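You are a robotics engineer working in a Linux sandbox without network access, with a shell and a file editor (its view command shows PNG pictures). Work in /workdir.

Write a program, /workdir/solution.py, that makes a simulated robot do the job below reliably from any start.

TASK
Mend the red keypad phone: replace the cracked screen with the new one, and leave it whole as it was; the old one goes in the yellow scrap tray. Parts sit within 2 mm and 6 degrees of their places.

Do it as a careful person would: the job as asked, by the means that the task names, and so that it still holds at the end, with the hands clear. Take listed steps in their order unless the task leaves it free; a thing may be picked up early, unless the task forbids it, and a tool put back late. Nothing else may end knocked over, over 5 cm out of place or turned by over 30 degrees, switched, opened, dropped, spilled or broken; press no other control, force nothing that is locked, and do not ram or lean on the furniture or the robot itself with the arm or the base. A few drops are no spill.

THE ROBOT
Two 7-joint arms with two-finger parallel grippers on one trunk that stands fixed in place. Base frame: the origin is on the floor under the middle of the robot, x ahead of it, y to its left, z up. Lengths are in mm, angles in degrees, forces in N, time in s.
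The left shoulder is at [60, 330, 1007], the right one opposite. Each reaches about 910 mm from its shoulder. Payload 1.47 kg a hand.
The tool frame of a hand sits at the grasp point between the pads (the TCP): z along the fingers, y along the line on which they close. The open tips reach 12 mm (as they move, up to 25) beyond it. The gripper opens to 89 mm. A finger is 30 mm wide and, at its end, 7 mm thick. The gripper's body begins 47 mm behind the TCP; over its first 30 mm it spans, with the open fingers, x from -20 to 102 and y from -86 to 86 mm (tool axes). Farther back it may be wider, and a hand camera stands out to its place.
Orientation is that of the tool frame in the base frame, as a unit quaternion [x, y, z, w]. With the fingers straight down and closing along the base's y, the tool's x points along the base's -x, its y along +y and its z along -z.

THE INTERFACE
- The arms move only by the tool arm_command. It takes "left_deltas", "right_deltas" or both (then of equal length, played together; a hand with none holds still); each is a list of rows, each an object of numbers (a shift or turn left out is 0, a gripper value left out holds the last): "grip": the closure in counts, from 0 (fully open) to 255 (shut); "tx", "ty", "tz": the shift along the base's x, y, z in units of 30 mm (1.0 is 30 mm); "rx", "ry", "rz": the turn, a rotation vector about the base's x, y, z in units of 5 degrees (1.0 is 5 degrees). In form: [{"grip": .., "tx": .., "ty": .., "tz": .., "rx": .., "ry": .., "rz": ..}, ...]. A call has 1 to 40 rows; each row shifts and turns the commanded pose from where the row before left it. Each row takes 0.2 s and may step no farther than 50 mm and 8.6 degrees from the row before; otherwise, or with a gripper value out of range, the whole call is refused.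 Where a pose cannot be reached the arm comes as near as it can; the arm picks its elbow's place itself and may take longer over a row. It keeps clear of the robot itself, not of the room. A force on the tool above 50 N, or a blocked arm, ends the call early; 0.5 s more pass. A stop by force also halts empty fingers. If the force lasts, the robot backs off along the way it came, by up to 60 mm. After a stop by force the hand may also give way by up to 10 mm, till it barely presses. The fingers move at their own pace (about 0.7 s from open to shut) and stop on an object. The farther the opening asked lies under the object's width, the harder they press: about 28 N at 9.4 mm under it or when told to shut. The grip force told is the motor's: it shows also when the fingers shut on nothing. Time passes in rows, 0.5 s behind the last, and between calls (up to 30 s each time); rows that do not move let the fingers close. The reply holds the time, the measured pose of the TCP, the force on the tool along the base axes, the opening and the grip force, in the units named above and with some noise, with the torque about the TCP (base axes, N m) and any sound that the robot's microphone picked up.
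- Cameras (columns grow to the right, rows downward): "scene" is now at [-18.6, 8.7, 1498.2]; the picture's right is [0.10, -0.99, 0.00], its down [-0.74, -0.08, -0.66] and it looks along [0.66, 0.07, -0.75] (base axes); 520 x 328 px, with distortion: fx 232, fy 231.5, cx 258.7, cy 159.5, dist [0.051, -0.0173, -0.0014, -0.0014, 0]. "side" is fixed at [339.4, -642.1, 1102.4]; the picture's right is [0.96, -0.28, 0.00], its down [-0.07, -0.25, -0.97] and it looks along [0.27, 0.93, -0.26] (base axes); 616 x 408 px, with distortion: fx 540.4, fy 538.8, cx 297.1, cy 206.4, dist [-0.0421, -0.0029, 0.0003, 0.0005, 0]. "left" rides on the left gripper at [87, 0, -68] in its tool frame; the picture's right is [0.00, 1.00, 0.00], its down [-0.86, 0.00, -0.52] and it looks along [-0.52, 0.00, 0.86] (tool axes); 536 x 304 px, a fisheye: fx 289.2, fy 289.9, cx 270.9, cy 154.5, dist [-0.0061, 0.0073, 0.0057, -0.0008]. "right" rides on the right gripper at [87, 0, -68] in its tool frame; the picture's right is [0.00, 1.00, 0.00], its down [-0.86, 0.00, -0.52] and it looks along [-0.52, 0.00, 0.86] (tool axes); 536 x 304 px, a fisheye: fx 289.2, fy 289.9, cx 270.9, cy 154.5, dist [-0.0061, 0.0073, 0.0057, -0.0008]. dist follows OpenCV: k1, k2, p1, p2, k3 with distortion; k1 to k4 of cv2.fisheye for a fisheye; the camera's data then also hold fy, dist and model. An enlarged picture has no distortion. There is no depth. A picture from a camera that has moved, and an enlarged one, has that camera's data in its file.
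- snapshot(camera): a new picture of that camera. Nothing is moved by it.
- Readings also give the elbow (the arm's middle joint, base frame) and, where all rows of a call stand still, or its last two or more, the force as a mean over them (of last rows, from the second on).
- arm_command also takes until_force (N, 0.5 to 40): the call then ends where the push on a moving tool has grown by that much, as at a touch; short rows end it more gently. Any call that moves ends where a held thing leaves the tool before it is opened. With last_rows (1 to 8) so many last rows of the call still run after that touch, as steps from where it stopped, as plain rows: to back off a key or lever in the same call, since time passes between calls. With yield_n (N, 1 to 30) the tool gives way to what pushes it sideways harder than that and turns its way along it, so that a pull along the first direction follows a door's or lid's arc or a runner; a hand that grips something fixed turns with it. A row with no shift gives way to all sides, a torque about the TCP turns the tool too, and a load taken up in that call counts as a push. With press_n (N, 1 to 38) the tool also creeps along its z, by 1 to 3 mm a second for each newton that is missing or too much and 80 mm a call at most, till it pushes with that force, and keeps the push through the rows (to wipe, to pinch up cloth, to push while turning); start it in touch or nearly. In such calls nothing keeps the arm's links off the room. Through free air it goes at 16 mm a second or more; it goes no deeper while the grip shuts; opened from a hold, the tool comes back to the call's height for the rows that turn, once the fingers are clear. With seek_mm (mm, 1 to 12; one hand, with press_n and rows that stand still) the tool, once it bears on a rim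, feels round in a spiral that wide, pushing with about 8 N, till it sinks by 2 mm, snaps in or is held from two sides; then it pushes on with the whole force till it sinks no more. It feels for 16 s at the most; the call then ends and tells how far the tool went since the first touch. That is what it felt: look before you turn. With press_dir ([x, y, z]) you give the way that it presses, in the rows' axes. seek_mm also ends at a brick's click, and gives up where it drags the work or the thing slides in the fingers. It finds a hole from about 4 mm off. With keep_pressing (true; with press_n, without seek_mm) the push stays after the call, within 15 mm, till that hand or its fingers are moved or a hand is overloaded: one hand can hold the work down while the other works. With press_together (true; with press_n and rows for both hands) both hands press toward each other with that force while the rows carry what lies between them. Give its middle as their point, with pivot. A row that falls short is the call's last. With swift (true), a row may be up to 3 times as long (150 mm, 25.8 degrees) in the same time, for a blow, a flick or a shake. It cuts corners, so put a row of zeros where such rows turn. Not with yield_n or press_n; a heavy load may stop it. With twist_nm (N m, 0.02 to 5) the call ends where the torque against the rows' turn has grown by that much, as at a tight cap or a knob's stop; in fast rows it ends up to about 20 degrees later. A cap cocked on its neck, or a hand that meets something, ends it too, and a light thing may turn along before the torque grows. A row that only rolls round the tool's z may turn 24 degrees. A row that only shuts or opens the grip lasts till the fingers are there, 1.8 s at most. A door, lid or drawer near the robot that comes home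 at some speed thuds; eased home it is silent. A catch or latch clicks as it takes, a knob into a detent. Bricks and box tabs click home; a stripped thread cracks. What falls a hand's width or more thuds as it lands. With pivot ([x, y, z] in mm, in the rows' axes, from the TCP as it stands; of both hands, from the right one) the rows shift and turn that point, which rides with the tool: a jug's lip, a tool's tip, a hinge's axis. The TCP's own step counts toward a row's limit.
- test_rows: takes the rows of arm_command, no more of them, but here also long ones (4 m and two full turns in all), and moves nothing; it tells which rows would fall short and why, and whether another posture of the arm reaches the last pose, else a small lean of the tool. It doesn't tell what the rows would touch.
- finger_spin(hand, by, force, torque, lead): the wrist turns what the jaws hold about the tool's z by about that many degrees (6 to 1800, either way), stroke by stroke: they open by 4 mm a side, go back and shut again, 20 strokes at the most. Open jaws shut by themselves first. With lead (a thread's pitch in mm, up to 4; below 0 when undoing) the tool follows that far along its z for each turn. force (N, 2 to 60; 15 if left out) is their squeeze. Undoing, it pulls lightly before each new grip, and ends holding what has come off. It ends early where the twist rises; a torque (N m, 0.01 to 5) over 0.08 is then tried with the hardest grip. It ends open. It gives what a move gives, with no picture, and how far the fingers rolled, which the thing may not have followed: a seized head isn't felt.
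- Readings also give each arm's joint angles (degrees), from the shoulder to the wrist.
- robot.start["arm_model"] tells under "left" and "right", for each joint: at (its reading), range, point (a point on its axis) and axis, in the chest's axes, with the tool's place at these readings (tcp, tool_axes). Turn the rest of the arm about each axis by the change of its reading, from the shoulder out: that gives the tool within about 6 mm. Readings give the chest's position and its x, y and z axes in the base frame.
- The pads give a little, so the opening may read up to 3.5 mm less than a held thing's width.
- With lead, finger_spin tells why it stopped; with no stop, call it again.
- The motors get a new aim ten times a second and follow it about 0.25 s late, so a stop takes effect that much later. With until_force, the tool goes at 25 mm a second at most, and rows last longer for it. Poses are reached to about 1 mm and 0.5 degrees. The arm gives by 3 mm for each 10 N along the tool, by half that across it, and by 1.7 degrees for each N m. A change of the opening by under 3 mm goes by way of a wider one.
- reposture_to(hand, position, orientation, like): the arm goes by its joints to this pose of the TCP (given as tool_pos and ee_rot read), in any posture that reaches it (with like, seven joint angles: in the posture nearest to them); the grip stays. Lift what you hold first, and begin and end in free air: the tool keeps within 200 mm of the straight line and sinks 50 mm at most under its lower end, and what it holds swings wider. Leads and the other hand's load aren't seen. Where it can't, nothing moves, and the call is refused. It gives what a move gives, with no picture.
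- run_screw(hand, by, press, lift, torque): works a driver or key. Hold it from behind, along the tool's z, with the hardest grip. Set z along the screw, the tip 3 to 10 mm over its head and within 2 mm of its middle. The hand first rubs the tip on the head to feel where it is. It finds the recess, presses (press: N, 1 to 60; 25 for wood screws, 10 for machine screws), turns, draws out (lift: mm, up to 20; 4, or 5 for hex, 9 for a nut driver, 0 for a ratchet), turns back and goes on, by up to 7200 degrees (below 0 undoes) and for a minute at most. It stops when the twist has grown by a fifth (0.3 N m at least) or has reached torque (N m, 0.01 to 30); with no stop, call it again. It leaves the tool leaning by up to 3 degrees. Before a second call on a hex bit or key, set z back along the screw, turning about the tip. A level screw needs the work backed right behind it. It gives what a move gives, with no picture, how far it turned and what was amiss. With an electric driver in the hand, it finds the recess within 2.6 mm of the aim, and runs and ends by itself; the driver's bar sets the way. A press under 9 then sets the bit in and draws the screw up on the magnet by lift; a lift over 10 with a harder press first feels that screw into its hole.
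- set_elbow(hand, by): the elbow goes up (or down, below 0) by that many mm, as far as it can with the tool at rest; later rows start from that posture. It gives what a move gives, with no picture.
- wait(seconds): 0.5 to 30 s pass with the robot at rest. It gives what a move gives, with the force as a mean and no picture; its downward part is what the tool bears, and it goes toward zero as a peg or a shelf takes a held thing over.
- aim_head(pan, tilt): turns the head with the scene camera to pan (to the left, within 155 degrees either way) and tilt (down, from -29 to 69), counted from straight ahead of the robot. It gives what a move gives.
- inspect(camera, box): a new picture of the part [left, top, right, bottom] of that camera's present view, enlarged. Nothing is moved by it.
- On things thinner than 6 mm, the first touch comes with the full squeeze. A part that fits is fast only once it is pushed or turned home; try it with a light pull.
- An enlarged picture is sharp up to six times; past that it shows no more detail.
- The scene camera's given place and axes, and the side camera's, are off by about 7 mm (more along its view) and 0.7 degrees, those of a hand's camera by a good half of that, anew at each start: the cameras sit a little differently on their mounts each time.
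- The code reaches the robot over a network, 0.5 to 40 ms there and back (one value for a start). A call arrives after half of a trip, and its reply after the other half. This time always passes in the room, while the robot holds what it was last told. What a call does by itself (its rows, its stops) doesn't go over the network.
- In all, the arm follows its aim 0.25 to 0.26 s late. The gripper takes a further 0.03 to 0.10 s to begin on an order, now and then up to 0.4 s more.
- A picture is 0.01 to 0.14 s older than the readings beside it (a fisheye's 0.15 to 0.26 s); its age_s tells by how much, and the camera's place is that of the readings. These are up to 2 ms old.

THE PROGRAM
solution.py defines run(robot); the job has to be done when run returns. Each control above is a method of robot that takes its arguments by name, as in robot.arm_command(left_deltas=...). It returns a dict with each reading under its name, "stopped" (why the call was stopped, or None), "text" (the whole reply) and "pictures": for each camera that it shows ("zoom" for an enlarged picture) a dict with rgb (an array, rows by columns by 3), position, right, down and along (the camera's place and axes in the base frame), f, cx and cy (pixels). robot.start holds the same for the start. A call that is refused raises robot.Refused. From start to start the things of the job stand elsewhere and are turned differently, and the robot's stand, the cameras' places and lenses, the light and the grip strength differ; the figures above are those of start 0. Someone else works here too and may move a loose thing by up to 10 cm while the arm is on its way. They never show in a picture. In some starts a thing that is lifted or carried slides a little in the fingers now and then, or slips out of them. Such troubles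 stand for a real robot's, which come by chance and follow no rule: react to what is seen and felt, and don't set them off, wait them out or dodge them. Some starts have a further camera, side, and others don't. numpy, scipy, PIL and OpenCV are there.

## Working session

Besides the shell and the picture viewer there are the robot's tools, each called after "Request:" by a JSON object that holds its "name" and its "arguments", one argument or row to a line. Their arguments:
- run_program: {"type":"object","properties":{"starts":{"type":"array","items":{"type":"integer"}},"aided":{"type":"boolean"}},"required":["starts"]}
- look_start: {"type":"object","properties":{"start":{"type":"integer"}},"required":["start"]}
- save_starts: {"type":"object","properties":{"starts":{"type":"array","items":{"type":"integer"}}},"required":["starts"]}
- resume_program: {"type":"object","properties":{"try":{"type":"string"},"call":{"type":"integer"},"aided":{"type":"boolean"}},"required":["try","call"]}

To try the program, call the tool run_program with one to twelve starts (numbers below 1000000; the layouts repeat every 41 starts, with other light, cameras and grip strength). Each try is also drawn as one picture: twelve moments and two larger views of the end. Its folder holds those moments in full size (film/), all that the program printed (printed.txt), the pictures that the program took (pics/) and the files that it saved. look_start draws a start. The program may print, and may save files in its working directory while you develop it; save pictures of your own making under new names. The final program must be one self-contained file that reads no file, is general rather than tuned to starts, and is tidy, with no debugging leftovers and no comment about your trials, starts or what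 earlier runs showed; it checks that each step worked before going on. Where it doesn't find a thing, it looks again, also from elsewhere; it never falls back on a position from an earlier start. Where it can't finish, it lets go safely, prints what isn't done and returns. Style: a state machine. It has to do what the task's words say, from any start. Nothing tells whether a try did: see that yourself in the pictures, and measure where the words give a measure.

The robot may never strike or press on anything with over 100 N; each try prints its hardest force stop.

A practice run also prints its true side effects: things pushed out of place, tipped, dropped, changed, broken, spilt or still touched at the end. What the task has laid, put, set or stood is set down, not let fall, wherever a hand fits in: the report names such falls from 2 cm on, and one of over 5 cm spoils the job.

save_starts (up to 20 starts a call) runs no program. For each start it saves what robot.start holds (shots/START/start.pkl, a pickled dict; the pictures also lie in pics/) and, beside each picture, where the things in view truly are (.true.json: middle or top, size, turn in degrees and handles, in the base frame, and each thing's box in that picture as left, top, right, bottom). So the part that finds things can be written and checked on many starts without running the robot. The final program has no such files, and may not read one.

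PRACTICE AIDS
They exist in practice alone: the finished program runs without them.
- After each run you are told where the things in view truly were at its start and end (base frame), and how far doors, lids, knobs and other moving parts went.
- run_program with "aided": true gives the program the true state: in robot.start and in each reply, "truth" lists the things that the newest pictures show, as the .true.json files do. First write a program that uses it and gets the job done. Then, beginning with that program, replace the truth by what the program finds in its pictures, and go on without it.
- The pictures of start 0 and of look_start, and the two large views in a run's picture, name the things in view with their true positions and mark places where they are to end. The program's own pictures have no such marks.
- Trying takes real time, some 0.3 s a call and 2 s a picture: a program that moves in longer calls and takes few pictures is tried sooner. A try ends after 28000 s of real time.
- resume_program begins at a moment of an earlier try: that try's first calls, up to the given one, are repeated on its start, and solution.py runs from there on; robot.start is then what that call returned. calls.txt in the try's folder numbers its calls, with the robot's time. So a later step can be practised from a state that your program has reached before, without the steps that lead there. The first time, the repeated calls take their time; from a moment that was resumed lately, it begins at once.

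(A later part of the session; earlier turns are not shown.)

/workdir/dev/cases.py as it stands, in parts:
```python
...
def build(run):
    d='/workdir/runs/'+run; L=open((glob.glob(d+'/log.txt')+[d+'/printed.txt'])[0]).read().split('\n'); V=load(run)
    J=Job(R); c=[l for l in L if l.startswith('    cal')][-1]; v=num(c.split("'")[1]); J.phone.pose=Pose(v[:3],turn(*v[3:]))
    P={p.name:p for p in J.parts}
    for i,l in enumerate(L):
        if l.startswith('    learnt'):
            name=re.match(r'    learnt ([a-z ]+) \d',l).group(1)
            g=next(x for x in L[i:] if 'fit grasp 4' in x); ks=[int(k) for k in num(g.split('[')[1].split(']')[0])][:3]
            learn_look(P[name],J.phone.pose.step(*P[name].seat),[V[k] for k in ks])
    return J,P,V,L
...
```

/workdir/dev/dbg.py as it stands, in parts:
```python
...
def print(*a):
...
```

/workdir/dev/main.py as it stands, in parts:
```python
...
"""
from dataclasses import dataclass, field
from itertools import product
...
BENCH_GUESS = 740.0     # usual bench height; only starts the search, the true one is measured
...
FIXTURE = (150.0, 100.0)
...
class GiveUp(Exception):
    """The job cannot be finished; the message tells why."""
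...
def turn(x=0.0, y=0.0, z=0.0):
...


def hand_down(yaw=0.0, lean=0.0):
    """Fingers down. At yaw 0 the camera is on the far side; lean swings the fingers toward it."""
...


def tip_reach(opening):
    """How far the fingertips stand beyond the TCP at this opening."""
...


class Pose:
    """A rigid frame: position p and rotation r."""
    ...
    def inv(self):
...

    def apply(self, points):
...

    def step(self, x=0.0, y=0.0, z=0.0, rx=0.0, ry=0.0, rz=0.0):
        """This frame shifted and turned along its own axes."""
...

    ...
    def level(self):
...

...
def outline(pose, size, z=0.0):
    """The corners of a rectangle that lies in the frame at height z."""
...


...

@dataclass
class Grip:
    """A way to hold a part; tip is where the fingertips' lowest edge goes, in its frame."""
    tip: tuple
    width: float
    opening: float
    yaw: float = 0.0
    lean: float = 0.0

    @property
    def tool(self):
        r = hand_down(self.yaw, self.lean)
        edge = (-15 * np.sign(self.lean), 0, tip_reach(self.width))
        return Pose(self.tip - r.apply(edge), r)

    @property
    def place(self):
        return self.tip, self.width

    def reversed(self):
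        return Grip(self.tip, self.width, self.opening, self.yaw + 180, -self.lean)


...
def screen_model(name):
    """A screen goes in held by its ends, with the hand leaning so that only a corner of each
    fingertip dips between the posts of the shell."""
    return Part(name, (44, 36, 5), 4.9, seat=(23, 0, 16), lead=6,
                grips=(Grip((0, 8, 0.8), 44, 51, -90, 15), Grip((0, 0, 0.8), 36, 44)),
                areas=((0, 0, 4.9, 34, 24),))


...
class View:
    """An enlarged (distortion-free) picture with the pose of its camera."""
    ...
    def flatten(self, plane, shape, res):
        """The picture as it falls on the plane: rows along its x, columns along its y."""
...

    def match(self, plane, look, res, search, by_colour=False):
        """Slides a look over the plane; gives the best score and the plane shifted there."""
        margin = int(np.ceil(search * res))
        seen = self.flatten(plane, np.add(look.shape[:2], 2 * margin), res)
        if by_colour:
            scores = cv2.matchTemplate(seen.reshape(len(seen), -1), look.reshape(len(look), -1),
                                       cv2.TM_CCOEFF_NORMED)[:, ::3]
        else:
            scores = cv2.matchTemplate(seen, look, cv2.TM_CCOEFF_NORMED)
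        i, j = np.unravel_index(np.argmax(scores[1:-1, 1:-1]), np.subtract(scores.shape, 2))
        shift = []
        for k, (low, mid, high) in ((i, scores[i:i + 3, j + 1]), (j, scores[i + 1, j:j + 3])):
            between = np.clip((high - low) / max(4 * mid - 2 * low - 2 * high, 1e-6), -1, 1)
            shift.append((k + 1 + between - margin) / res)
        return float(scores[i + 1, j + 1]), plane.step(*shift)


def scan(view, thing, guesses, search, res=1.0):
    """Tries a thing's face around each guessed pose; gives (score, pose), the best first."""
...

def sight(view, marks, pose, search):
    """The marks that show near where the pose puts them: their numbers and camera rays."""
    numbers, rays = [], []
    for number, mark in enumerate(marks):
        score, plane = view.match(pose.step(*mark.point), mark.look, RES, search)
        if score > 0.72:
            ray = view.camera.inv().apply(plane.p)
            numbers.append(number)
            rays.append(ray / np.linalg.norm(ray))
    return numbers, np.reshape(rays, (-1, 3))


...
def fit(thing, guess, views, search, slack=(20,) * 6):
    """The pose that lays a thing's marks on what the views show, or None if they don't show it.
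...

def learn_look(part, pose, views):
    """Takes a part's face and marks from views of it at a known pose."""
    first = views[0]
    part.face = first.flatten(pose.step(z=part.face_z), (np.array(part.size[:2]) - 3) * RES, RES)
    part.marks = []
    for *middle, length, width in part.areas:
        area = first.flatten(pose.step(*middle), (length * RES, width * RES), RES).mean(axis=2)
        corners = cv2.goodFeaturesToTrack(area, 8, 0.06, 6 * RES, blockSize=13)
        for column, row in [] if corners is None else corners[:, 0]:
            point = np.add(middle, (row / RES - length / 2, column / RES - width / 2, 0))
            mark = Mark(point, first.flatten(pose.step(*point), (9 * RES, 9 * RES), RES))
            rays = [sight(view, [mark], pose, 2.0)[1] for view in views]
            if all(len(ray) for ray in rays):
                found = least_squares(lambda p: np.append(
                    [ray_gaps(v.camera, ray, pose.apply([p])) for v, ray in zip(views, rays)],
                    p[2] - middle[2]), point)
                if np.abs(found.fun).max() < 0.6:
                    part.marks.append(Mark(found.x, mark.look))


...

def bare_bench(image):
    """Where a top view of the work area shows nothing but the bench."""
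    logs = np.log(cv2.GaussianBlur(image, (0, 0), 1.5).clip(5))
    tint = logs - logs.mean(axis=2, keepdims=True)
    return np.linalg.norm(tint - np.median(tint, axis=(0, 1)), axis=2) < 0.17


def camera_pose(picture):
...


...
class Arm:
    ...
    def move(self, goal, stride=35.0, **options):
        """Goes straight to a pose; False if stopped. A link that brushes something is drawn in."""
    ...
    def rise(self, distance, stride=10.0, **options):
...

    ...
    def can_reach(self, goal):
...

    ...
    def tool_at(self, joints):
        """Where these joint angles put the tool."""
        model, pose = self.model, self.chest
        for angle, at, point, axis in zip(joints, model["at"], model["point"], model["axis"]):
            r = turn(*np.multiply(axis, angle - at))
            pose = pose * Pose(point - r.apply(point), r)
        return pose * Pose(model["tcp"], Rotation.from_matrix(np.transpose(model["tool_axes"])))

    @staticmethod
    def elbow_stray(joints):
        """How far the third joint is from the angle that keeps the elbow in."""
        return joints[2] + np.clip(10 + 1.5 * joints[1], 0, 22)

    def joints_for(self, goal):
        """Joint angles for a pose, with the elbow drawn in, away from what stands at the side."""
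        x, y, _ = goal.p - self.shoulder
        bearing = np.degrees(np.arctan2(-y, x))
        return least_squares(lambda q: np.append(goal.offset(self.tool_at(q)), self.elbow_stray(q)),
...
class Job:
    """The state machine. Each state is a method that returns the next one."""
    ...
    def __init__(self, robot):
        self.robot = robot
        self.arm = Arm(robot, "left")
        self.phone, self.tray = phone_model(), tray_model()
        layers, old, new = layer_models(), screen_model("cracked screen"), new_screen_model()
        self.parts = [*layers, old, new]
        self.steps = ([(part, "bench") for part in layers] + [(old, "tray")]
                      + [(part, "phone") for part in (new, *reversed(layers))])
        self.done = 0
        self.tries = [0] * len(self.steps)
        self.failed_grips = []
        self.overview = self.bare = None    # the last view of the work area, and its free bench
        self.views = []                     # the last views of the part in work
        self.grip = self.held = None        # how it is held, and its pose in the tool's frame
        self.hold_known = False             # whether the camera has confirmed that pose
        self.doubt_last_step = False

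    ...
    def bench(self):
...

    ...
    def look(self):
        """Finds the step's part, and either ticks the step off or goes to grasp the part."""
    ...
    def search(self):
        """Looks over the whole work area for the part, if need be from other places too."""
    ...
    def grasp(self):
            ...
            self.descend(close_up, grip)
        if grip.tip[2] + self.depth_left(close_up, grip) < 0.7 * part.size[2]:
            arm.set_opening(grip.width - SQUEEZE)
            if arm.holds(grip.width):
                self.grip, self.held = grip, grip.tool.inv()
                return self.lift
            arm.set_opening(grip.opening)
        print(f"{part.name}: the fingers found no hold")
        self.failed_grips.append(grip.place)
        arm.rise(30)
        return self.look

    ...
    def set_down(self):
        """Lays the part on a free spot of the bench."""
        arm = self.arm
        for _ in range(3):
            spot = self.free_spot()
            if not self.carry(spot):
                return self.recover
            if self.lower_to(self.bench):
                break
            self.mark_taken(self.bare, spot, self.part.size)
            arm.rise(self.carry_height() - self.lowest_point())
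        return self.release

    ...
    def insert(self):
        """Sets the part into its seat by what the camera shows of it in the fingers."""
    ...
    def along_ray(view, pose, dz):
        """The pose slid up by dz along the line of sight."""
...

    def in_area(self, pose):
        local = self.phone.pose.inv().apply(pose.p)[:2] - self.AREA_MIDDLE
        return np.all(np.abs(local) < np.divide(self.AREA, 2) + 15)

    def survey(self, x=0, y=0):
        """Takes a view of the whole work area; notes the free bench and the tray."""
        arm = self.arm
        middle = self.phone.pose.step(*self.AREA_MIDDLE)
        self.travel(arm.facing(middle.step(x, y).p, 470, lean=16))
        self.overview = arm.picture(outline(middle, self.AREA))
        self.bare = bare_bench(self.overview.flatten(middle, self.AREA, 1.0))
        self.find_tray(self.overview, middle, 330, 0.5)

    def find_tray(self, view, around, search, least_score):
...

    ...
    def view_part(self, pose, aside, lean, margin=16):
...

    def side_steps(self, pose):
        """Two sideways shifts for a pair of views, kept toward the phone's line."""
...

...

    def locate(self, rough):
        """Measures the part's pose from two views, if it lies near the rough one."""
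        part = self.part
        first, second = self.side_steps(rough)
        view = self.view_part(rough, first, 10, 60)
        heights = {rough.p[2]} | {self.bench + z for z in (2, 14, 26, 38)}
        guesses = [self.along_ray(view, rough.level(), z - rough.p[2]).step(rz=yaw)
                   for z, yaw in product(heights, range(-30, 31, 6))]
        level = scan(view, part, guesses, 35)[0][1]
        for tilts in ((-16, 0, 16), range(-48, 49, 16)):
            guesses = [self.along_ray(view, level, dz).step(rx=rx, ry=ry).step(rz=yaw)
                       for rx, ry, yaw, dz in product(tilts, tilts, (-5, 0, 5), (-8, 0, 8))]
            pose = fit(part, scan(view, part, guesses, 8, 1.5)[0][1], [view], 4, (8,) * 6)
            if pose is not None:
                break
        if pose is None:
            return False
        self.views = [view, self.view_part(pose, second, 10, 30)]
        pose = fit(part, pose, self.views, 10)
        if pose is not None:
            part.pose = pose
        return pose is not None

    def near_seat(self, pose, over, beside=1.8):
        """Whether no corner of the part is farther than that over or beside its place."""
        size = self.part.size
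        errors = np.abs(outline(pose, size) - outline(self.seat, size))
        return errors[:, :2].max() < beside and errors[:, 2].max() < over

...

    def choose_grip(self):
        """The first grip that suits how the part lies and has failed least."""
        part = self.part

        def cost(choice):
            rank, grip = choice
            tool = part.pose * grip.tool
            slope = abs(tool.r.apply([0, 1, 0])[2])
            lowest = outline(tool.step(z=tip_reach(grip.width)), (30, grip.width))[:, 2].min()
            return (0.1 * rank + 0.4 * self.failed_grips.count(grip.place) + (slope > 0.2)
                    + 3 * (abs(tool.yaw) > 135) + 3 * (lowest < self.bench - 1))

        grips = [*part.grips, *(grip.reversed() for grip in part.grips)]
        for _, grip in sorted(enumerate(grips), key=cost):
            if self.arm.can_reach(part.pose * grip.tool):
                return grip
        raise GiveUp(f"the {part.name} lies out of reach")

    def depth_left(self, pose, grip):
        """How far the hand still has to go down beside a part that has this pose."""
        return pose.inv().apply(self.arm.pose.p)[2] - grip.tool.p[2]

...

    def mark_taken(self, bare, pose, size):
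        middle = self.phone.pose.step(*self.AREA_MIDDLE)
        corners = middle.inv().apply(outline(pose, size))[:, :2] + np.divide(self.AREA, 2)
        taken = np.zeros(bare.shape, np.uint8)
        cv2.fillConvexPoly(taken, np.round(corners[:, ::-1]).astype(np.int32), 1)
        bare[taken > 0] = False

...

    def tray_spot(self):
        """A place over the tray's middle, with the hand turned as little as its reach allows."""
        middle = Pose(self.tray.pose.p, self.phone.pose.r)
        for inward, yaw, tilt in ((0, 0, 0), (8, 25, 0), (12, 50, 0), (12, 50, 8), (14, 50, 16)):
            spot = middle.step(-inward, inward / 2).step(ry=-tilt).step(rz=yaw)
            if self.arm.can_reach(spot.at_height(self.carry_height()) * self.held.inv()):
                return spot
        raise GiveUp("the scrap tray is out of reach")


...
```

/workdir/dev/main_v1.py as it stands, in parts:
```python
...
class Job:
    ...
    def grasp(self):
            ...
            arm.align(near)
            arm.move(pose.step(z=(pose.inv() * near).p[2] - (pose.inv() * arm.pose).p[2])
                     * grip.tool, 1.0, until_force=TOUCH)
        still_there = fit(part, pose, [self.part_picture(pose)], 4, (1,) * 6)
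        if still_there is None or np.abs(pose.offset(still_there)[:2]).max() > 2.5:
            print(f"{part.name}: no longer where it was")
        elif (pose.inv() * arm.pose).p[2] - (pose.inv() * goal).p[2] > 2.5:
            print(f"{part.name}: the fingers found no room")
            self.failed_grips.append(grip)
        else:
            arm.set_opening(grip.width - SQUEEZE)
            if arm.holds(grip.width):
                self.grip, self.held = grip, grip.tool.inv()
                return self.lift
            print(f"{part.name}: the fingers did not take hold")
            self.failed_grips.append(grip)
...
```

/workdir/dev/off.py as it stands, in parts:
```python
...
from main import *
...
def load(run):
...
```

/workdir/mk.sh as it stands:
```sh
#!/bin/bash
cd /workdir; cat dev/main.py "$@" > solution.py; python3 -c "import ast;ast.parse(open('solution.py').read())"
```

```bash
cd /workdir && cp dev/main.py dev/main_v3.py && python3 - <<'E'
p='dev/main.py'; s=open(p).read()
def rep(a,b,n=1):
    global s
    assert s.count(a)==n,(s.count(a),a)
    s=s.replace(a,b)
def cut(a,b,new):
    global s
    i=s.index(a); j=s.index(b,i); s=s[:i]+new+s[j:]

rep('from dataclasses import dataclass, field','from dataclasses import dataclass, field, replace')
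cut('@dataclass\nclass Grip:','@dataclass\nclass Mark:','''@dataclass
class Grip:
    """A way to hold a part; tip is where the fingertips' lowest edge goes, in its frame."""
    tip: tuple
    width: float
    opening: float
    yaw: float = 0.0
    lean: float = 0.0
    reversed: bool = field(default=False, compare=False)

    @property
    def tool(self):
        """The tool's pose in the part's frame. Leaning fingertips dip with their rear corner."""
        r = hand_down(self.yaw, self.lean)
        side = np.sign(self.lean)
        corner = self.tip - turn(z=self.yaw).apply((8 * side, 0, 0))
        tool = Pose(corner - r.apply((-15 * side, 0, tip_reach(self.width))), r)
        return tool.step(rz=180 * self.reversed)


''')
rep('grips=(Grip((0, 8, 0.8), 44, 51, -90, 15)','grips=(Grip((0, 0, 0.8), 44, 51, -90, 15)')
rep('''        if by_colour:
            scores = cv2.matchTemplate(seen.reshape(len(seen), -1), look.reshape(len(look), -1),
                                       cv2.TM_CCOEFF_NORMED)[:, ::3]
        else:
            scores = cv2.matchTemplate(seen, look, cv2.TM_CCOEFF_NORMED)
''','''        scores = cv2.matchTemplate(seen, look, cv2.TM_CCOEFF_NORMED)
        if by_colour:
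            rows = [image.reshape(len(image), -1) for image in (seen, look)]
            scores = (scores + cv2.matchTemplate(*rows, cv2.TM_CCOEFF_NORMED)[:, ::3]) / 2
''')
rep('''        """Slides a look over the plane; gives the best score and the plane shifted there."""
''','''        """Slides a look over the plane; gives the best score and the plane shifted there.

        The score tells how well the pattern agrees; by_colour gives the colours half the say.
        """
''')
rep('''    def match(self, plane''','''    def along_ray(self, pose, dz):
        """The pose slid up by dz along the line of sight."""
        ray = self.camera.p - pose.p
        return Pose(pose.p + ray * dz / ray[2], pose.r)

    def match(self, plane''')
cut('    @staticmethod\n    def along_ray(view','    def in_area','')
rep('''def sight(view, marks''','''def climb(view, thing, pose):
    """Improves a rough pose by ever smaller turns and changes of distance; gives (score, pose)."""
    for size in (1, 1, 1, 1, 0.5, 0.5, 0.5, 0.25, 0.25):
        face = pose.step(z=thing.face_z)
        moves = [face]
        for amount in (-size, size):
            moves += [face.step(rx=14 * amount), face.step(ry=14 * amount),
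                      face.step(rz=5 * amount), view.along_ray(face, 10 * amount)]
        score, pose = scan(view, thing, [move.step(z=-thing.face_z) for move in moves], 5, 1.2)[0]
    return score, pose


def sight(view, marks''')
rep('''def learn_look(''','''def discover(part, rough, view):
    """The pose of a part that lies shifted, turned or tilted near a rough one, or None."""
    middle = view.along_ray(rough.level(), 10)
    tilts = (0, 0), (25, 0), (-25, 0), (50, 0), (-50, 0), (0, 40), (0, -40)
    guesses = [middle.step(x, y, rz=yaw).step(rx=rx, ry=ry) for x, y, yaw, (rx, ry)
               in product((-40, 0, 40), (-40, 0, 40), range(-48, 49, 12), tilts)]
    hits = [climb(view, part, pose) for _, pose in scan(view, part, guesses, 22, 0.6)[:5]]
    for _, pose in sorted(hits, key=lambda hit: -hit[0]):
        pose = fit(part, pose, [view], 4, (8,) * 6)
        if pose:
            return pose
    return None


def learn_look(''')
cut('    def locate(self, rough):','    def near_seat','''    def locate(self, rough):
        """Measures the part's pose from two views, if it lies near the rough one."""
        part, pose = self.part, rough
        for margin in (40, 110, 40):
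            first, second = self.side_steps(pose)
            view = self.view_part(pose, first, 10, margin)
            found = fit(part, pose, [view], 6, (8,) * 6) or discover(part, pose, view)
            if found and np.linalg.norm(found.p - pose.p) < 15:
                self.views = [view, self.view_part(found, second, 10, 30)]
                found = fit(part, found, self.views, 10)
                if found:
                    part.pose = found
                    return True
            if not found and margin > 40:
                break
            pose = found or pose
        return False

''')
# grips
cut('    def choose_grip(self):','    def depth_left','''    def choose_grip(self):
        """The first grip that suits how the part lies and has failed least."""
        part = self.part

        def cost(choice):
            rank, grip = choice
            tool = part.pose * grip.tool
            slope, upright = np.abs(tool.r.as_matrix()[2, 1:])
            lowest = outline(tool.step(z=tip_reach(grip.width)), (30, grip.width))[:, 2].min()
            return (0.05 * rank + 0.6 * self.failed_grips.count(grip) + (slope > 0.2)
                    + 5 * max(0, 0.85 - upright) + 3 * (abs(tool.yaw) > 135)
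                    + 3 * (lowest < self.bench - 1))

        grips = [*part.grips, *(replace(grip, lean=lean) for grip in part.grips for lean in (-20, 20))]
        grips += [replace(grip, reversed=True) for grip in grips]
        for _, grip in sorted(enumerate(grips), key=cost):
            if self.arm.can_reach(part.pose * grip.tool):
                return grip
        raise GiveUp(f"the {part.name} lies out of reach")

''')
rep('self.failed_grips.append(grip.place)','self.failed_grips.append(grip)')
# bench map
rep('''def bare_bench(image):
    """Where a top view of the work area shows nothing but the bench."""''','''def clutter(image):
    """1 where a top view of the work area shows something other than the bench, else 0."""''')
rep('''    return np.linalg.norm(tint - np.median(tint, axis=(0, 1)), axis=2) < 0.17''',
    '''    return np.float32(np.linalg.norm(tint - np.median(tint, axis=(0, 1)), axis=2) > 0.17)''')
rep('''        self.overview = self.bare = None    # the last view of the work area, and its free bench''',
    '''        self.overview = self.taken = None   # the last view of the work area, and its clutter''')
rep('self.bare = bare_bench(self.overview','self.taken = clutter(self.overview')
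rep('self.mark_taken(self.bare, spot, self.part.size)','self.paint(self.taken, spot, self.part.size, 1)')
rep('''        self.failed_grips = []
        arm.rise(max(12,''','''        self.failed_grips = []
        self.paint(self.taken, self.part.pose, np.add(self.part.size, 24), 0)
        arm.rise(max(12,''')
cut('    def mark_taken(','    def tray_spot','''    def paint(self, chart, pose, size, value):
        """Gives a rectangle this value in a chart of the work area."""
        middle = self.phone.pose.step(*self.AREA_MIDDLE)
        corners = middle.inv().apply(outline(pose, size))[:, :2] + np.divide(self.AREA, 2)
        cv2.fillConvexPoly(chart, np.round(corners[:, ::-1]).astype(np.int32), value)

    def free_spot(self):
        """A bare spot with room for the part and the fingers, near the phone but not the tray.

        Parts that come out later get the nearer spots, so that none is carried over another.
        """
        taken, promised = self.taken.copy(), np.zeros_like(self.taken)
        self.paint(taken, self.phone.pose, FIXTURE, 1)
        for other in (self.tray, *self.parts):
            if other is not self.part and other.pose is not None:
                self.paint(taken, other.pose, other.size, 1)
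        x, y = np.indices(taken.shape) + np.reshape(
            np.subtract(self.AREA_MIDDLE, np.divide(self.AREA, 2)), (2, 1, 1))
        later = [part for part, goal in self.steps[self.done + 1:] if goal == "bench"]
        for part in (*reversed(later), self.part):
            length, width = part.size[:2]
            room = int(width + 48), int(length + 36)
            cost = cv2.boxFilter(4 * taken + 0.1 * promised, -1, room, normalize=False,
                                 borderType=cv2.BORDER_REPLICATE)
            cost += np.hypot(x, y) + 1.5 * np.clip(60 - y, 0, None)
            cost[(x > -15) | (x < -240 + length / 2) | (np.abs(y) > 210)] = np.inf
            best = np.unravel_index(np.argmin(cost), cost.shape)
            spot = self.phone.pose.step(x[best], y[best])
            self.paint(promised, spot, (length + 8, width + 8), 1)
        return spot

''')
open(p,'w').write(s)
E
cat > t.py <<'E'
import sys; sys.path.insert(0,'dev')
from cases import *
import main_v3 as old, json
from PIL import Image
for a,b in zip(old.Job(R).parts,Job(R).parts):
    for g,h in zip(a.grips,b.grips):
        assert np.allclose(g.tool.p,h.tool.p) and np.allclose(g.tool.r.as_matrix(),h.tool.r.as_matrix()),(g,h)
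        assert np.allclose(g.reversed().tool.p,replace(h,reversed=True).tool.p) and np.allclose(g.reversed().tool.r.as_matrix(),replace(h,reversed=True).tool.r.as_matrix(),atol=1e-6)
for d in sorted(glob.glob('runs/02[345]_*')):
    V=load(d[5:]); T=open((glob.glob(d+'/log.txt')+[d+'/printed.txt'])[0]).read()
    p=np.array(re.search(r'phone found at \[(.*?)\]',T).group(1).split(),float)
    J=Job(R); J.phone.pose=Pose(p); out=[]
    f=sorted(glob.glob(d+'/pics/*zoom*.json'))[0]; pic=json.load(open(f)); pic['rgb']=np.array(Image.open(f[:-4]+'png'))[...,:3]
    guesses = [Pose((650, 200, BENCH_GUESS), turn(z=yaw)) for yaw in range(-90, 90, 10)]
    h=scan(View(pic,camera_pose(pic)),J.phone,guesses,400,.4)[0]; h0=old.scan(old.View(pic,camera_pose(pic)),J.phone,guesses,400,.4)[0]
    out.append('phone %.2f (%.2f) %s yaw %.0f'%(h[0],h0[0],(h[1].p-p)[:2].round(),h[1].yaw))
    mid=J.phone.pose.step(*J.AREA_MIDDLE)
    for v in [v for v in V if v.who in('survey','scrap')][:4]:
        g=[mid.step(rz=y) for y in range(0,90,6)]
        if v.who=='scrap': g=[tr.step(rz=y) for y in range(0,90,6)]
        s,q=scan(v,J.tray,g,330 if v.who=='survey' else 110,.5)[0]; tr=q
        out.append('%s %.2f %s'%(v.who[:2],s,(q.p-p)[:2].round()))
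    v=[v for v in V if v.who=='survey'][0]
    hs=scan(v,J.parts[-1],[mid.step(z=z,rz=yaw) for z,yaw in product((2,25),range(0,360,10))],330,.6)
    oth=[s for s,q in hs if np.linalg.norm((q.p-hs[0][1].p)[:2])>30]
    out.append('new %.2f/%.2f'%(hs[0][0],oth[0] if oth else 0))
    J.taken=clutter(v.flatten(mid,J.AREA,1.0)); J.find_tray(v,mid,330,.3); sp=[]
    for k in range(4):
        J.done=k; s=J.free_spot(); J.part.pose=s; sp.append(tuple(int(c) for c in (s.p-p)[:2].round()))
    print(d[5:],' | '.join(out),sp if sp[0]!=(-155,145) else '')
E
python3 t.py
```

```text
023_start0 phone 0.68 (0.69) [-39.   5.] yaw 0 | su 0.65 [ -18. -129.] | su 0.65 [ -18. -129.] | sc 0.42 [ -17. -127.] | su 0.54 [ -17. -130.] | new 0.74/0.50 
023_start12 phone 0.61 (0.62) [-10. -11.] yaw 0 | su 0.66 [ -10. -111.] | su 0.66 [ -10. -111.] | sc 0.42 [ -14. -110.] | su 0.57 [ -10. -111.] | new 0.90/0.48 
023_start5 phone 0.69 (0.69) [-11.  11.] yaw 0 | su 0.69 [   7. -144.] | su 0.69 [   7. -144.] | sc 0.44 [   5. -143.] | su 0.62 [   7. -144.] | new 0.92/0.50 
024_start1 phone 0.70 (0.71) [-12.  16.] yaw 0 | su 0.65 [  20. -168.] | su 0.65 [  20. -167.] | sc 0.43 [  19. -165.] | su 0.53 [  20. -167.] | new 0.88/0.51 
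024_start10 phone 0.67 (0.66) [-8.  7.] yaw 0 | su 0.66 [ -39. -182.] | su 0.66 [ -39. -182.] | sc 0.42 [ -36. -180.] | su 0.61 [ -39. -182.] | new 0.87/0.50 
024_start13 phone 0.71 (0.71) [-8. -8.] yaw 0 | su 0.70 [  -8. -129.] | su 0.70 [  -8. -129.] | sc 0.45 [  -8. -127.] | su 0.65 [  -7. -129.] | new 0.91/0.49 
024_start15 phone 0.66 (0.67) [ 8. -1.] yaw 0 | su 0.68 [ -30. -140.] | su 0.68 [ -30. -140.] | sc 0.42 [ -31. -137.] | su 0.63 [ -29. -140.] | new 0.88/0.50 
024_start16 phone 0.67 (0.68) [-7. 16.] yaw 0 | su 0.63 [   7. -120.] | su 0.63 [   7. -120.] | sc 0.43 [   7. -120.] | su 0.53 [   7. -120.] | new 0.92/0.49 
024_start2 phone 0.64 (0.65) [-8.  4.] yaw 0 | su 0.69 [  20. -167.] | su 0.69 [  19. -167.] | sc 0.45 [  22. -165.] | su 0.63 [  20. -167.] | new 0.69/0.52 
024_start3 phone 0.66 (0.67) [-11.   2.] yaw 0 | su 0.64 [  -1. -159.] | su 0.64 [  -1. -159.] | sc 0.45 [  -3. -157.] | su 0.53 [  -0. -159.] | new 0.90/0.48 
024_start4 phone 0.65 (0.66) [-3.  2.] yaw 0 | su 0.64 [  20. -131.] | su 0.64 [  20. -131.] | sc 0.47 [  18. -130.] | su 0.53 [  21. -131.] | new 0.67/0.49 
024_start6 phone 0.67 (0.68) [ -6. -12.] yaw 0 | su 0.64 [  20. -168.] | su 0.64 [  21. -168.] | sc 0.43 [  19. -165.] | su 0.52 [  21. -168.] | new 0.89/0.49 
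024_start7 phone 0.67 (0.68) [-25.   2.] yaw 0 | su 0.63 [  20. -169.] | su 0.63 [  20. -169.] | sc 0.43 [  19. -166.] | su 0.52 [  20. -169.] | new 0.83/0.49 
024_start8 phone 0.68 (0.68) [-22.  -0.] yaw 0 | su 0.62 [  21. -169.] | su 0.62 [  21. -169.] | sc 0.42 [  18. -165.] | su 0.51 [  21. -168.] | new 0.93/0.49 
024_start9 phone 0.69 (0.69) [-9.  0.] yaw 0 | su 0.67 [  20. -168.] | su 0.67 [  20. -168.] | sc 0.42 [  21. -165.] | su 0.58 [  20. -168.] | new 0.86/0.50 
025_start11 phone 0.67 (0.67) [-8.  3.] yaw 0 | su 0.67 [  20. -168.] | su 0.67 [  20. -167.] | su 0.67 [  20. -167.] | su 0.67 [  20. -167.] | new 0.90/0.52 
025_start13 phone 0.71 (0.71) [-7. -8.] yaw 0 | su 0.70 [  -8. -129.] | su 0.70 [  -8. -129.] | su 0.70 [  -8. -129.] | su 0.65 [  -8. -129.] | new 0.90/0.49 
025_start14 phone 0.67 (0.67) [-11.  14.] yaw 0 | su 0.69 [ -38. -134.] | su 0.69 [ -38. -134.] | su 0.69 [ -37. -134.] | su 0.70 [ -37. -135.] | new 0.93/0.50 
025_start7 phone 0.67 (0.68) [-25.   3.] yaw 0 | su 0.63 [  22. -169.] | su 0.62 [  22. -169.] | su 0.63 [  21. -168.] | su 0.62 [  22. -169.] | new 0.84/0.51 
```

```bash
cd /workdir && cat mk.sh && wc -l dev/*.py && sed -n 1,330p dev/main.py
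```

```text
#!/bin/bash
cd /workdir; cat dev/main.py "$@" > solution.py; python3 -c "import ast;ast.parse(open('solution.py').read())"
    52 dev/ba.py
    37 dev/cam.py
    30 dev/cases.py
     1 dev/cfg.py
   100 dev/dbg.py
    36 dev/e1.py
    22 dev/inj.py
   111 dev/lib.py
  1108 dev/main.py
  1000 dev/main_v1.py
  1052 dev/main_v2.py
  1087 dev/main_v3.py
    17 dev/off.py
  4653 total
"""Mends the keypad phone: takes it apart, swaps the screen and closes it again.

The left hand does the work. Its camera is calibrated on the phone's fixture and learns each
part's look while the part still sits in the phone. With that look the part is later found
on the bench, measured in the fingers and checked in its seat.

Lengths are in mm, angles in degrees, forces in N. The phone's frame has its origin on the
bench under the phone's middle and x toward the lens; a part's frame has the same axes, with
its origin in the middle of the part's underside.
"""
from dataclasses import dataclass, field, replace
from itertools import product

import cv2
import numpy as np
from scipy.optimize import least_squares
from scipy.spatial.transform import Rotation

BENCH_GUESS = 740.0     # usual bench height; only starts the search, the true one is measured
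RES = 5.0               # pixels per mm of the stored looks
TOUCH = 2.5             # force that counts as a touch
SLIDE_IN = 6.0          # force that takes a snap fit over its lead-in
SNAP_PUSH = 14.0        # force that sends a snap fit home
SNAP_PULL = 2.5         # light pull that a closed snap fit withstands
SQUEEZE = 10.0          # how far under a part's width the fingers are told to close
CLEARANCE = 8.0         # a carried part's gap over the highest thing in its way
TRAY_RIM, TRAY_FLOOR, TRAY_INSIDE = 25.0, 4.0, 100.0
FIXTURE = (150.0, 100.0)
MOST_TRIES = 12         # grasps allowed for one step


class GiveUp(Exception):
    """The job cannot be finished; the message tells why."""


# ------------------------------------------------------------------------------- geometry

def turn(x=0.0, y=0.0, z=0.0):
    return Rotation.from_rotvec(np.radians([x, y, z]))


def hand_down(yaw=0.0, lean=0.0):
    """Fingers down. At yaw 0 the camera is on the far side; lean swings the fingers toward it."""
    return turn(z=yaw) * turn(y=-lean) * turn(x=180)


def tip_reach(opening):
    """How far the fingertips stand beyond the TCP at this opening."""
    return float(np.interp(opening, [0, 19, 33, 44, 54, 65, 75, 89],
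                           [24.6, 25.2, 24.7, 23.6, 22.3, 20.1, 17.4, 12.2]))


class Pose:
    """A rigid frame: position p and rotation r."""

    def __init__(self, p=(0, 0, 0), r=None):
        self.p = np.array(p, float)
        self.r = Rotation.identity() if r is None else r

    def __mul__(self, other):
        return Pose(self.apply(other.p), self.r * other.r)

    def inv(self):
        return Pose(-self.r.inv().apply(self.p), self.r.inv())

    def apply(self, points):
        return np.asarray(points, float) @ self.r.as_matrix().T + self.p

    def step(self, x=0.0, y=0.0, z=0.0, rx=0.0, ry=0.0, rz=0.0):
        """This frame shifted and turned along its own axes."""
        return self * Pose((x, y, z), turn(rx, ry, rz))

    def raised(self, dz):
        return Pose(self.p + (0, 0, dz), self.r)

    def at_height(self, z):
        return self.raised(z - self.p[2])

    def level(self):
        return Pose(self.p, turn(z=self.yaw))

    def offset(self, other):
        """The step that leads from this frame to the other."""
        between = self.inv() * other
        return np.r_[between.p, np.degrees(between.r.as_rotvec())]

    @property
    def yaw(self):
        x, y, _ = self.r.apply([1, 0, 0])
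        return float(np.degrees(np.arctan2(y, x)))


def outline(pose, size, z=0.0):
    """The corners of a rectangle that lies in the frame at height z."""
    return pose.apply([(a * size[0] / 2, b * size[1] / 2, z)
                       for a, b in ((1, 1), (1, -1), (-1, -1), (-1, 1))])


# --------------------------------------------------------------------------------- models

@dataclass
class Grip:
    """A way to hold a part; tip is where the fingertips' lowest edge goes, in its frame."""
    tip: tuple
    width: float
    opening: float
    yaw: float = 0.0
    lean: float = 0.0
    reversed: bool = field(default=False, compare=False)

    @property
    def tool(self):
        """The tool's pose in the part's frame. Leaning fingertips dip with their rear corner."""
        r = hand_down(self.yaw, self.lean)
        side = np.sign(self.lean)
        corner = self.tip - turn(z=self.yaw).apply((8 * side, 0, 0))
        tool = Pose(corner - r.apply((-15 * side, 0, tip_reach(self.width))), r)
        return tool.step(rz=180 * self.reversed)


@dataclass
class Mark:
    """A small patch of a thing's look, at a known point of its frame."""
    point: np.ndarray
    look: np.ndarray


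@dataclass(eq=False)
class Thing:
    """Something that is found by its face, a top view that lies at face_z in its frame."""
    name: str
    size: tuple
    face_z: float
    face: np.ndarray = None
    marks: list = field(default_factory=list)
    pose: Pose = None


@dataclass(eq=False)
class Part(Thing):
    """A part of the phone. It is seated with the first of its grips only."""
    seat: tuple = (0, 0, 0)     # its place in the phone's frame
    grips: tuple = ()
    areas: tuple = ()           # (x, y, z, length, width) of flat areas that bear marks
    lead: float = 0.0           # height over the seat from which it can touch the phone
    snaps: bool = False
    seated: bool = False        # whether it was felt and seen to go home


def sketch(size, ground, *boxes):
    """Paints rounded boxes (x, y, length, width, radius, colour) on a plain ground."""
    x, y = np.meshgrid(*[(np.arange(int(s * RES)) - (int(s * RES) - 1) / 2) / RES for s in size],
                       indexing="ij")
    image = np.ones(x.shape + (3,)) * ground
    for cx, cy, length, width, radius, colour in boxes:
        dx, dy = abs(x - cx) - length / 2 + radius, abs(y - cy) - width / 2 + radius
        outside = np.hypot(dx.clip(0), dy.clip(0)) + np.maximum(dx, dy).clip(max=0) - radius
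        image += np.clip(0.5 - outside / 0.35, 0, 1)[..., None] * (colour - image)
    return image.astype(np.float32)


def cut_mark(face, point, side):
    centre = [(face.shape[k] - 1) / 2 + point[k] * RES for k in (1, 0)]
    return Mark(np.array(point, float), cv2.getRectSubPix(face, (int(side * RES),) * 2, centre))


BLUE, RED, YELLOW = (110, 170, 210), (200, 55, 50), (225, 195, 35)
BLACK, STEEL, WHITE = (40, 42, 45), (180, 190, 195), (225, 232, 235)


def phone_model():
    """The closed phone in its fixture, marked by its lens, its speaker and four screws."""
    screws = list(product((-42, 42), (-36, 36)))
    face = sketch((170, 116), BLUE, (0, 0, *FIXTURE, 6, STEEL),
                  *[(x, y * 0.95, 16, 14, 1, BLACK) for x, y in screws], (0, 0, 125, 59, 10, RED),
                  (42, 0, 10.8, 10.8, 5.4, (75, 80, 85)), (42, 0, 8.4, 8.4, 4.2, (25, 28, 32)),
                  (42, 0, 3.4, 3.4, 1.7, (50, 58, 100)),
                  *[(25.2 + 2.4 * k, 0, 1.0, 16, 0, BLACK) for k in range(-2, 3)])
    screw = sketch((8.6, 8.6), BLACK, (0, 0, 6.8, 6.8, 3.4, WHITE),
                   (0, 0, 4.6, 0.5, 0, BLACK), (0, 0, 0.5, 4.6, 0, BLACK))
    top = 37.3
    marks = [cut_mark(face, (42, 0, top), 14), cut_mark(face, (25.2, 0, top), 20)]
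    return Thing("phone", (170, 116), 20.0, face,
                 marks + [Mark(np.array([x, y, 18.4]), screw) for x, y in screws])


def tray_model():
    return Thing("scrap tray", (110, 110), 16.0,
                 sketch((134, 134), BLUE, (0, 0, 110, 110, 10, YELLOW)))


def screen_model(name):
    """A screen goes in held by its ends, with the hand leaning so that only a corner of each
    fingertip dips between the posts of the shell."""
    return Part(name, (44, 36, 5), 4.9, seat=(23, 0, 16), lead=6,
                grips=(Grip((0, 0, 0.8), 44, 51, -90, 15), Grip((0, 0, 0.8), 36, 44)),
                areas=((0, 0, 4.9, 34, 24),))


def new_screen_model():
    """The new screen is known by its green label and its orange ribbon."""
    part = screen_model("new screen")
    part.face = sketch((42, 34), WHITE, (14, 0, 4.4, 24, 0, (160, 166, 172)),
                       (0, 0, 11.4, 20, 1.6, (70, 190, 105)), (0, 0, 4.4, 15, 0, (160, 215, 180)),
                       (-17, 0, 11, 18, 0, (215, 130, 55)), (-13.3, 0, 2.3, 13.4, 0, (240, 215, 135)))
    part.marks = [cut_mark(part.face, (x, y, 4.9), 5.6)
                  for x, y in product((5.4, -5.4), (-10, 10))]
    part.marks += [cut_mark(part.face, (-12.5, y, 4.9), 8) for y in (-8, 8)]
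    return part


def layer_models():
    """The parts over the screen, from the outside in."""
    def along(z, width, opening):
        return tuple(Grip((x, 0, z), width, opening) for x in (0, 25, -25))

    return [
        Part("cover", (125, 59, 18.3), 18.3, seat=(0, 0, 19), lead=15, snaps=True,
             grips=along(5, 59, 74), areas=((33, 0, 18.3, 32, 20),)),
        Part("battery", (52, 34, 6), 6, seat=(-14, 0, 29), lead=7,
             grips=(Grip((0, 0, 2), 34, 44), Grip((0, 0, 2), 52, 60, -90)),
             areas=((12, 0, 6, 18, 24), (-9, 0, 6, 22, 24))),
        Part("inner frame", (120, 54, 16), 14, seat=(0, 0, 17), lead=12, snaps=True,
             grips=along(5.5, 54, 68), areas=((32, 0, 16, 32, 26), (-14, 0, 12, 34, 24))),
        Part("board", (110, 44, 5), 2.5, seat=(0, 0, 22), lead=8,
             grips=(Grip((7, -2, 1.8), 26, 35), Grip((12, -2, 1.8), 26, 38), Grip((0, 0, -2), 44, 52)),
             areas=((11, -2, 4.9, 20, 16), (41, -8, 1.6, 16, 16), (-39, 0, 1.6, 8, 24))),
    ]


# --------------------------------------------------------------------------------- vision

class View:
    """An enlarged (distortion-free) picture with the pose of its camera."""

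    def __init__(self, picture, camera, hand=None):
        self.camera, self.hand = camera, hand
        self.lens = np.array([[picture["f"], 0, picture["cx"]],
                              [0, picture.get("fy", picture["f"]), picture["cy"]], [0, 0, 1]])
        self.blurred = {0: np.asarray(picture["rgb"], np.float32)}

    def flatten(self, plane, shape, res):
        """The picture as it falls on the plane: rows along its x, columns along its y."""
        local = self.camera.inv() * plane
        axes = local.r.as_matrix() / res
        corner = local.p - axes[:, :2] @ ((np.array(shape[:2]) - 1) / 2)
        blur = int(self.lens[0, 0] / np.linalg.norm(local.p) / res / 1.4)
        if blur not in self.blurred:
            self.blurred[blur] = cv2.GaussianBlur(self.blurred[0], (0, 0), 0.7 * blur)
        return cv2.warpPerspective(
            self.blurred[blur], self.lens @ np.c_[axes[:, 1], axes[:, 0], corner],
            (int(shape[1]), int(shape[0])), flags=cv2.INTER_CUBIC | cv2.WARP_INVERSE_MAP,
            borderValue=(90, 90, 90))

    def along_ray(self, pose, dz):
        """The pose slid up by dz along the line of sight."""
        ray = self.camera.p - pose.p
        return Pose(pose.p + ray * dz / ray[2], pose.r)

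    def match(self, plane, look, res, search, by_colour=False):
        """Slides a look over the plane; gives the best score and the plane shifted there.

        The score tells how well the pattern agrees; by_colour gives the colours half the say.
        """
        margin = int(np.ceil(search * res))
        seen = self.flatten(plane, np.add(look.shape[:2], 2 * margin), res)
        scores = cv2.matchTemplate(seen, look, cv2.TM_CCOEFF_NORMED)
        if by_colour:
            rows = [image.reshape(len(image), -1) for image in (seen, look)]
            scores = (scores + cv2.matchTemplate(*rows, cv2.TM_CCOEFF_NORMED)[:, ::3]) / 2
        i, j = np.unravel_index(np.argmax(scores[1:-1, 1:-1]), np.subtract(scores.shape, 2))
        shift = []
        for k, (low, mid, high) in ((i, scores[i:i + 3, j + 1]), (j, scores[i + 1, j:j + 3])):
            between = np.clip((high - low) / max(4 * mid - 2 * low - 2 * high, 1e-6), -1, 1)
            shift.append((k + 1 + between - margin) / res)
        return float(scores[i + 1, j + 1]), plane.step(*shift)


def scan(view, thing, guesses, search, res=1.0):
    """Tries a thing's face around each guessed pose; gives (score, pose), the best first."""
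    shape = [int(round(n * res / RES)) for n in thing.face.shape[1::-1]]
    face = cv2.resize(thing.face, shape, interpolation=cv2.INTER_AREA)
    hits = [view.match(guess.step(z=thing.face_z), face, res, search, True) for guess in guesses]
    return sorted(((score, plane.step(z=-thing.face_z)) for score, plane in hits),
                  key=lambda hit: -hit[0])


def climb(view, thing, pose):
    """Improves a rough pose by ever smaller turns and changes of distance; gives (score, pose)."""
    for size in (1, 1, 1, 1, 0.5, 0.5, 0.5, 0.25, 0.25):
        face = pose.step(z=thing.face_z)
        moves = [face]
        for amount in (-size, size):
            moves += [face.step(rx=14 * amount), face.step(ry=14 * amount),
                      face.step(rz=5 * amount), view.along_ray(face, 10 * amount)]
        score, pose = scan(view, thing, [move.step(z=-thing.face_z) for move in moves], 5, 1.2)[0]
    return score, pose


def sight(view, marks, pose, search):
    """The marks that show near where the pose puts them: their numbers and camera rays."""
    numbers, rays = [], []
    for number, mark in enumerate(marks):
        score, plane = view.match(pose.step(*mark.point), mark.look, RES, search)
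        if score > 0.72:
            ray = view.camera.inv().apply(plane.p)
            numbers.append(number)
            rays.append(ray / np.linalg.norm(ray))
    return numbers, np.reshape(rays, (-1, 3))


def ray_gaps(camera, rays, points):
    """By how much each of a camera's rays misses its point."""
    return np.cross(rays, camera.inv().apply(points))[:, :2]


def fit(thing, guess, views, search, slack=(20,) * 6):
    """The pose that lays a thing's marks on what the views show, or None if they don't show it.

    slack tells how far the pose is expected to be from the guess along each of its six steps.
    """
    points = np.array([mark.point for mark in thing.marks])
    step = np.zeros(6)
    for attempt, near in enumerate((2.5, 2.0, 1.0)):
        pose = guess.step(*step)
        seen = [(view, *sight(view, thing.marks, pose if attempt == 2 else
                              scan(view, thing, [pose], search, 2.0)[0][1], near)) for view in views]

        def gaps(step):
            return [ray_gaps(view.camera, rays, guess.step(*step).apply(points[numbers]))
```

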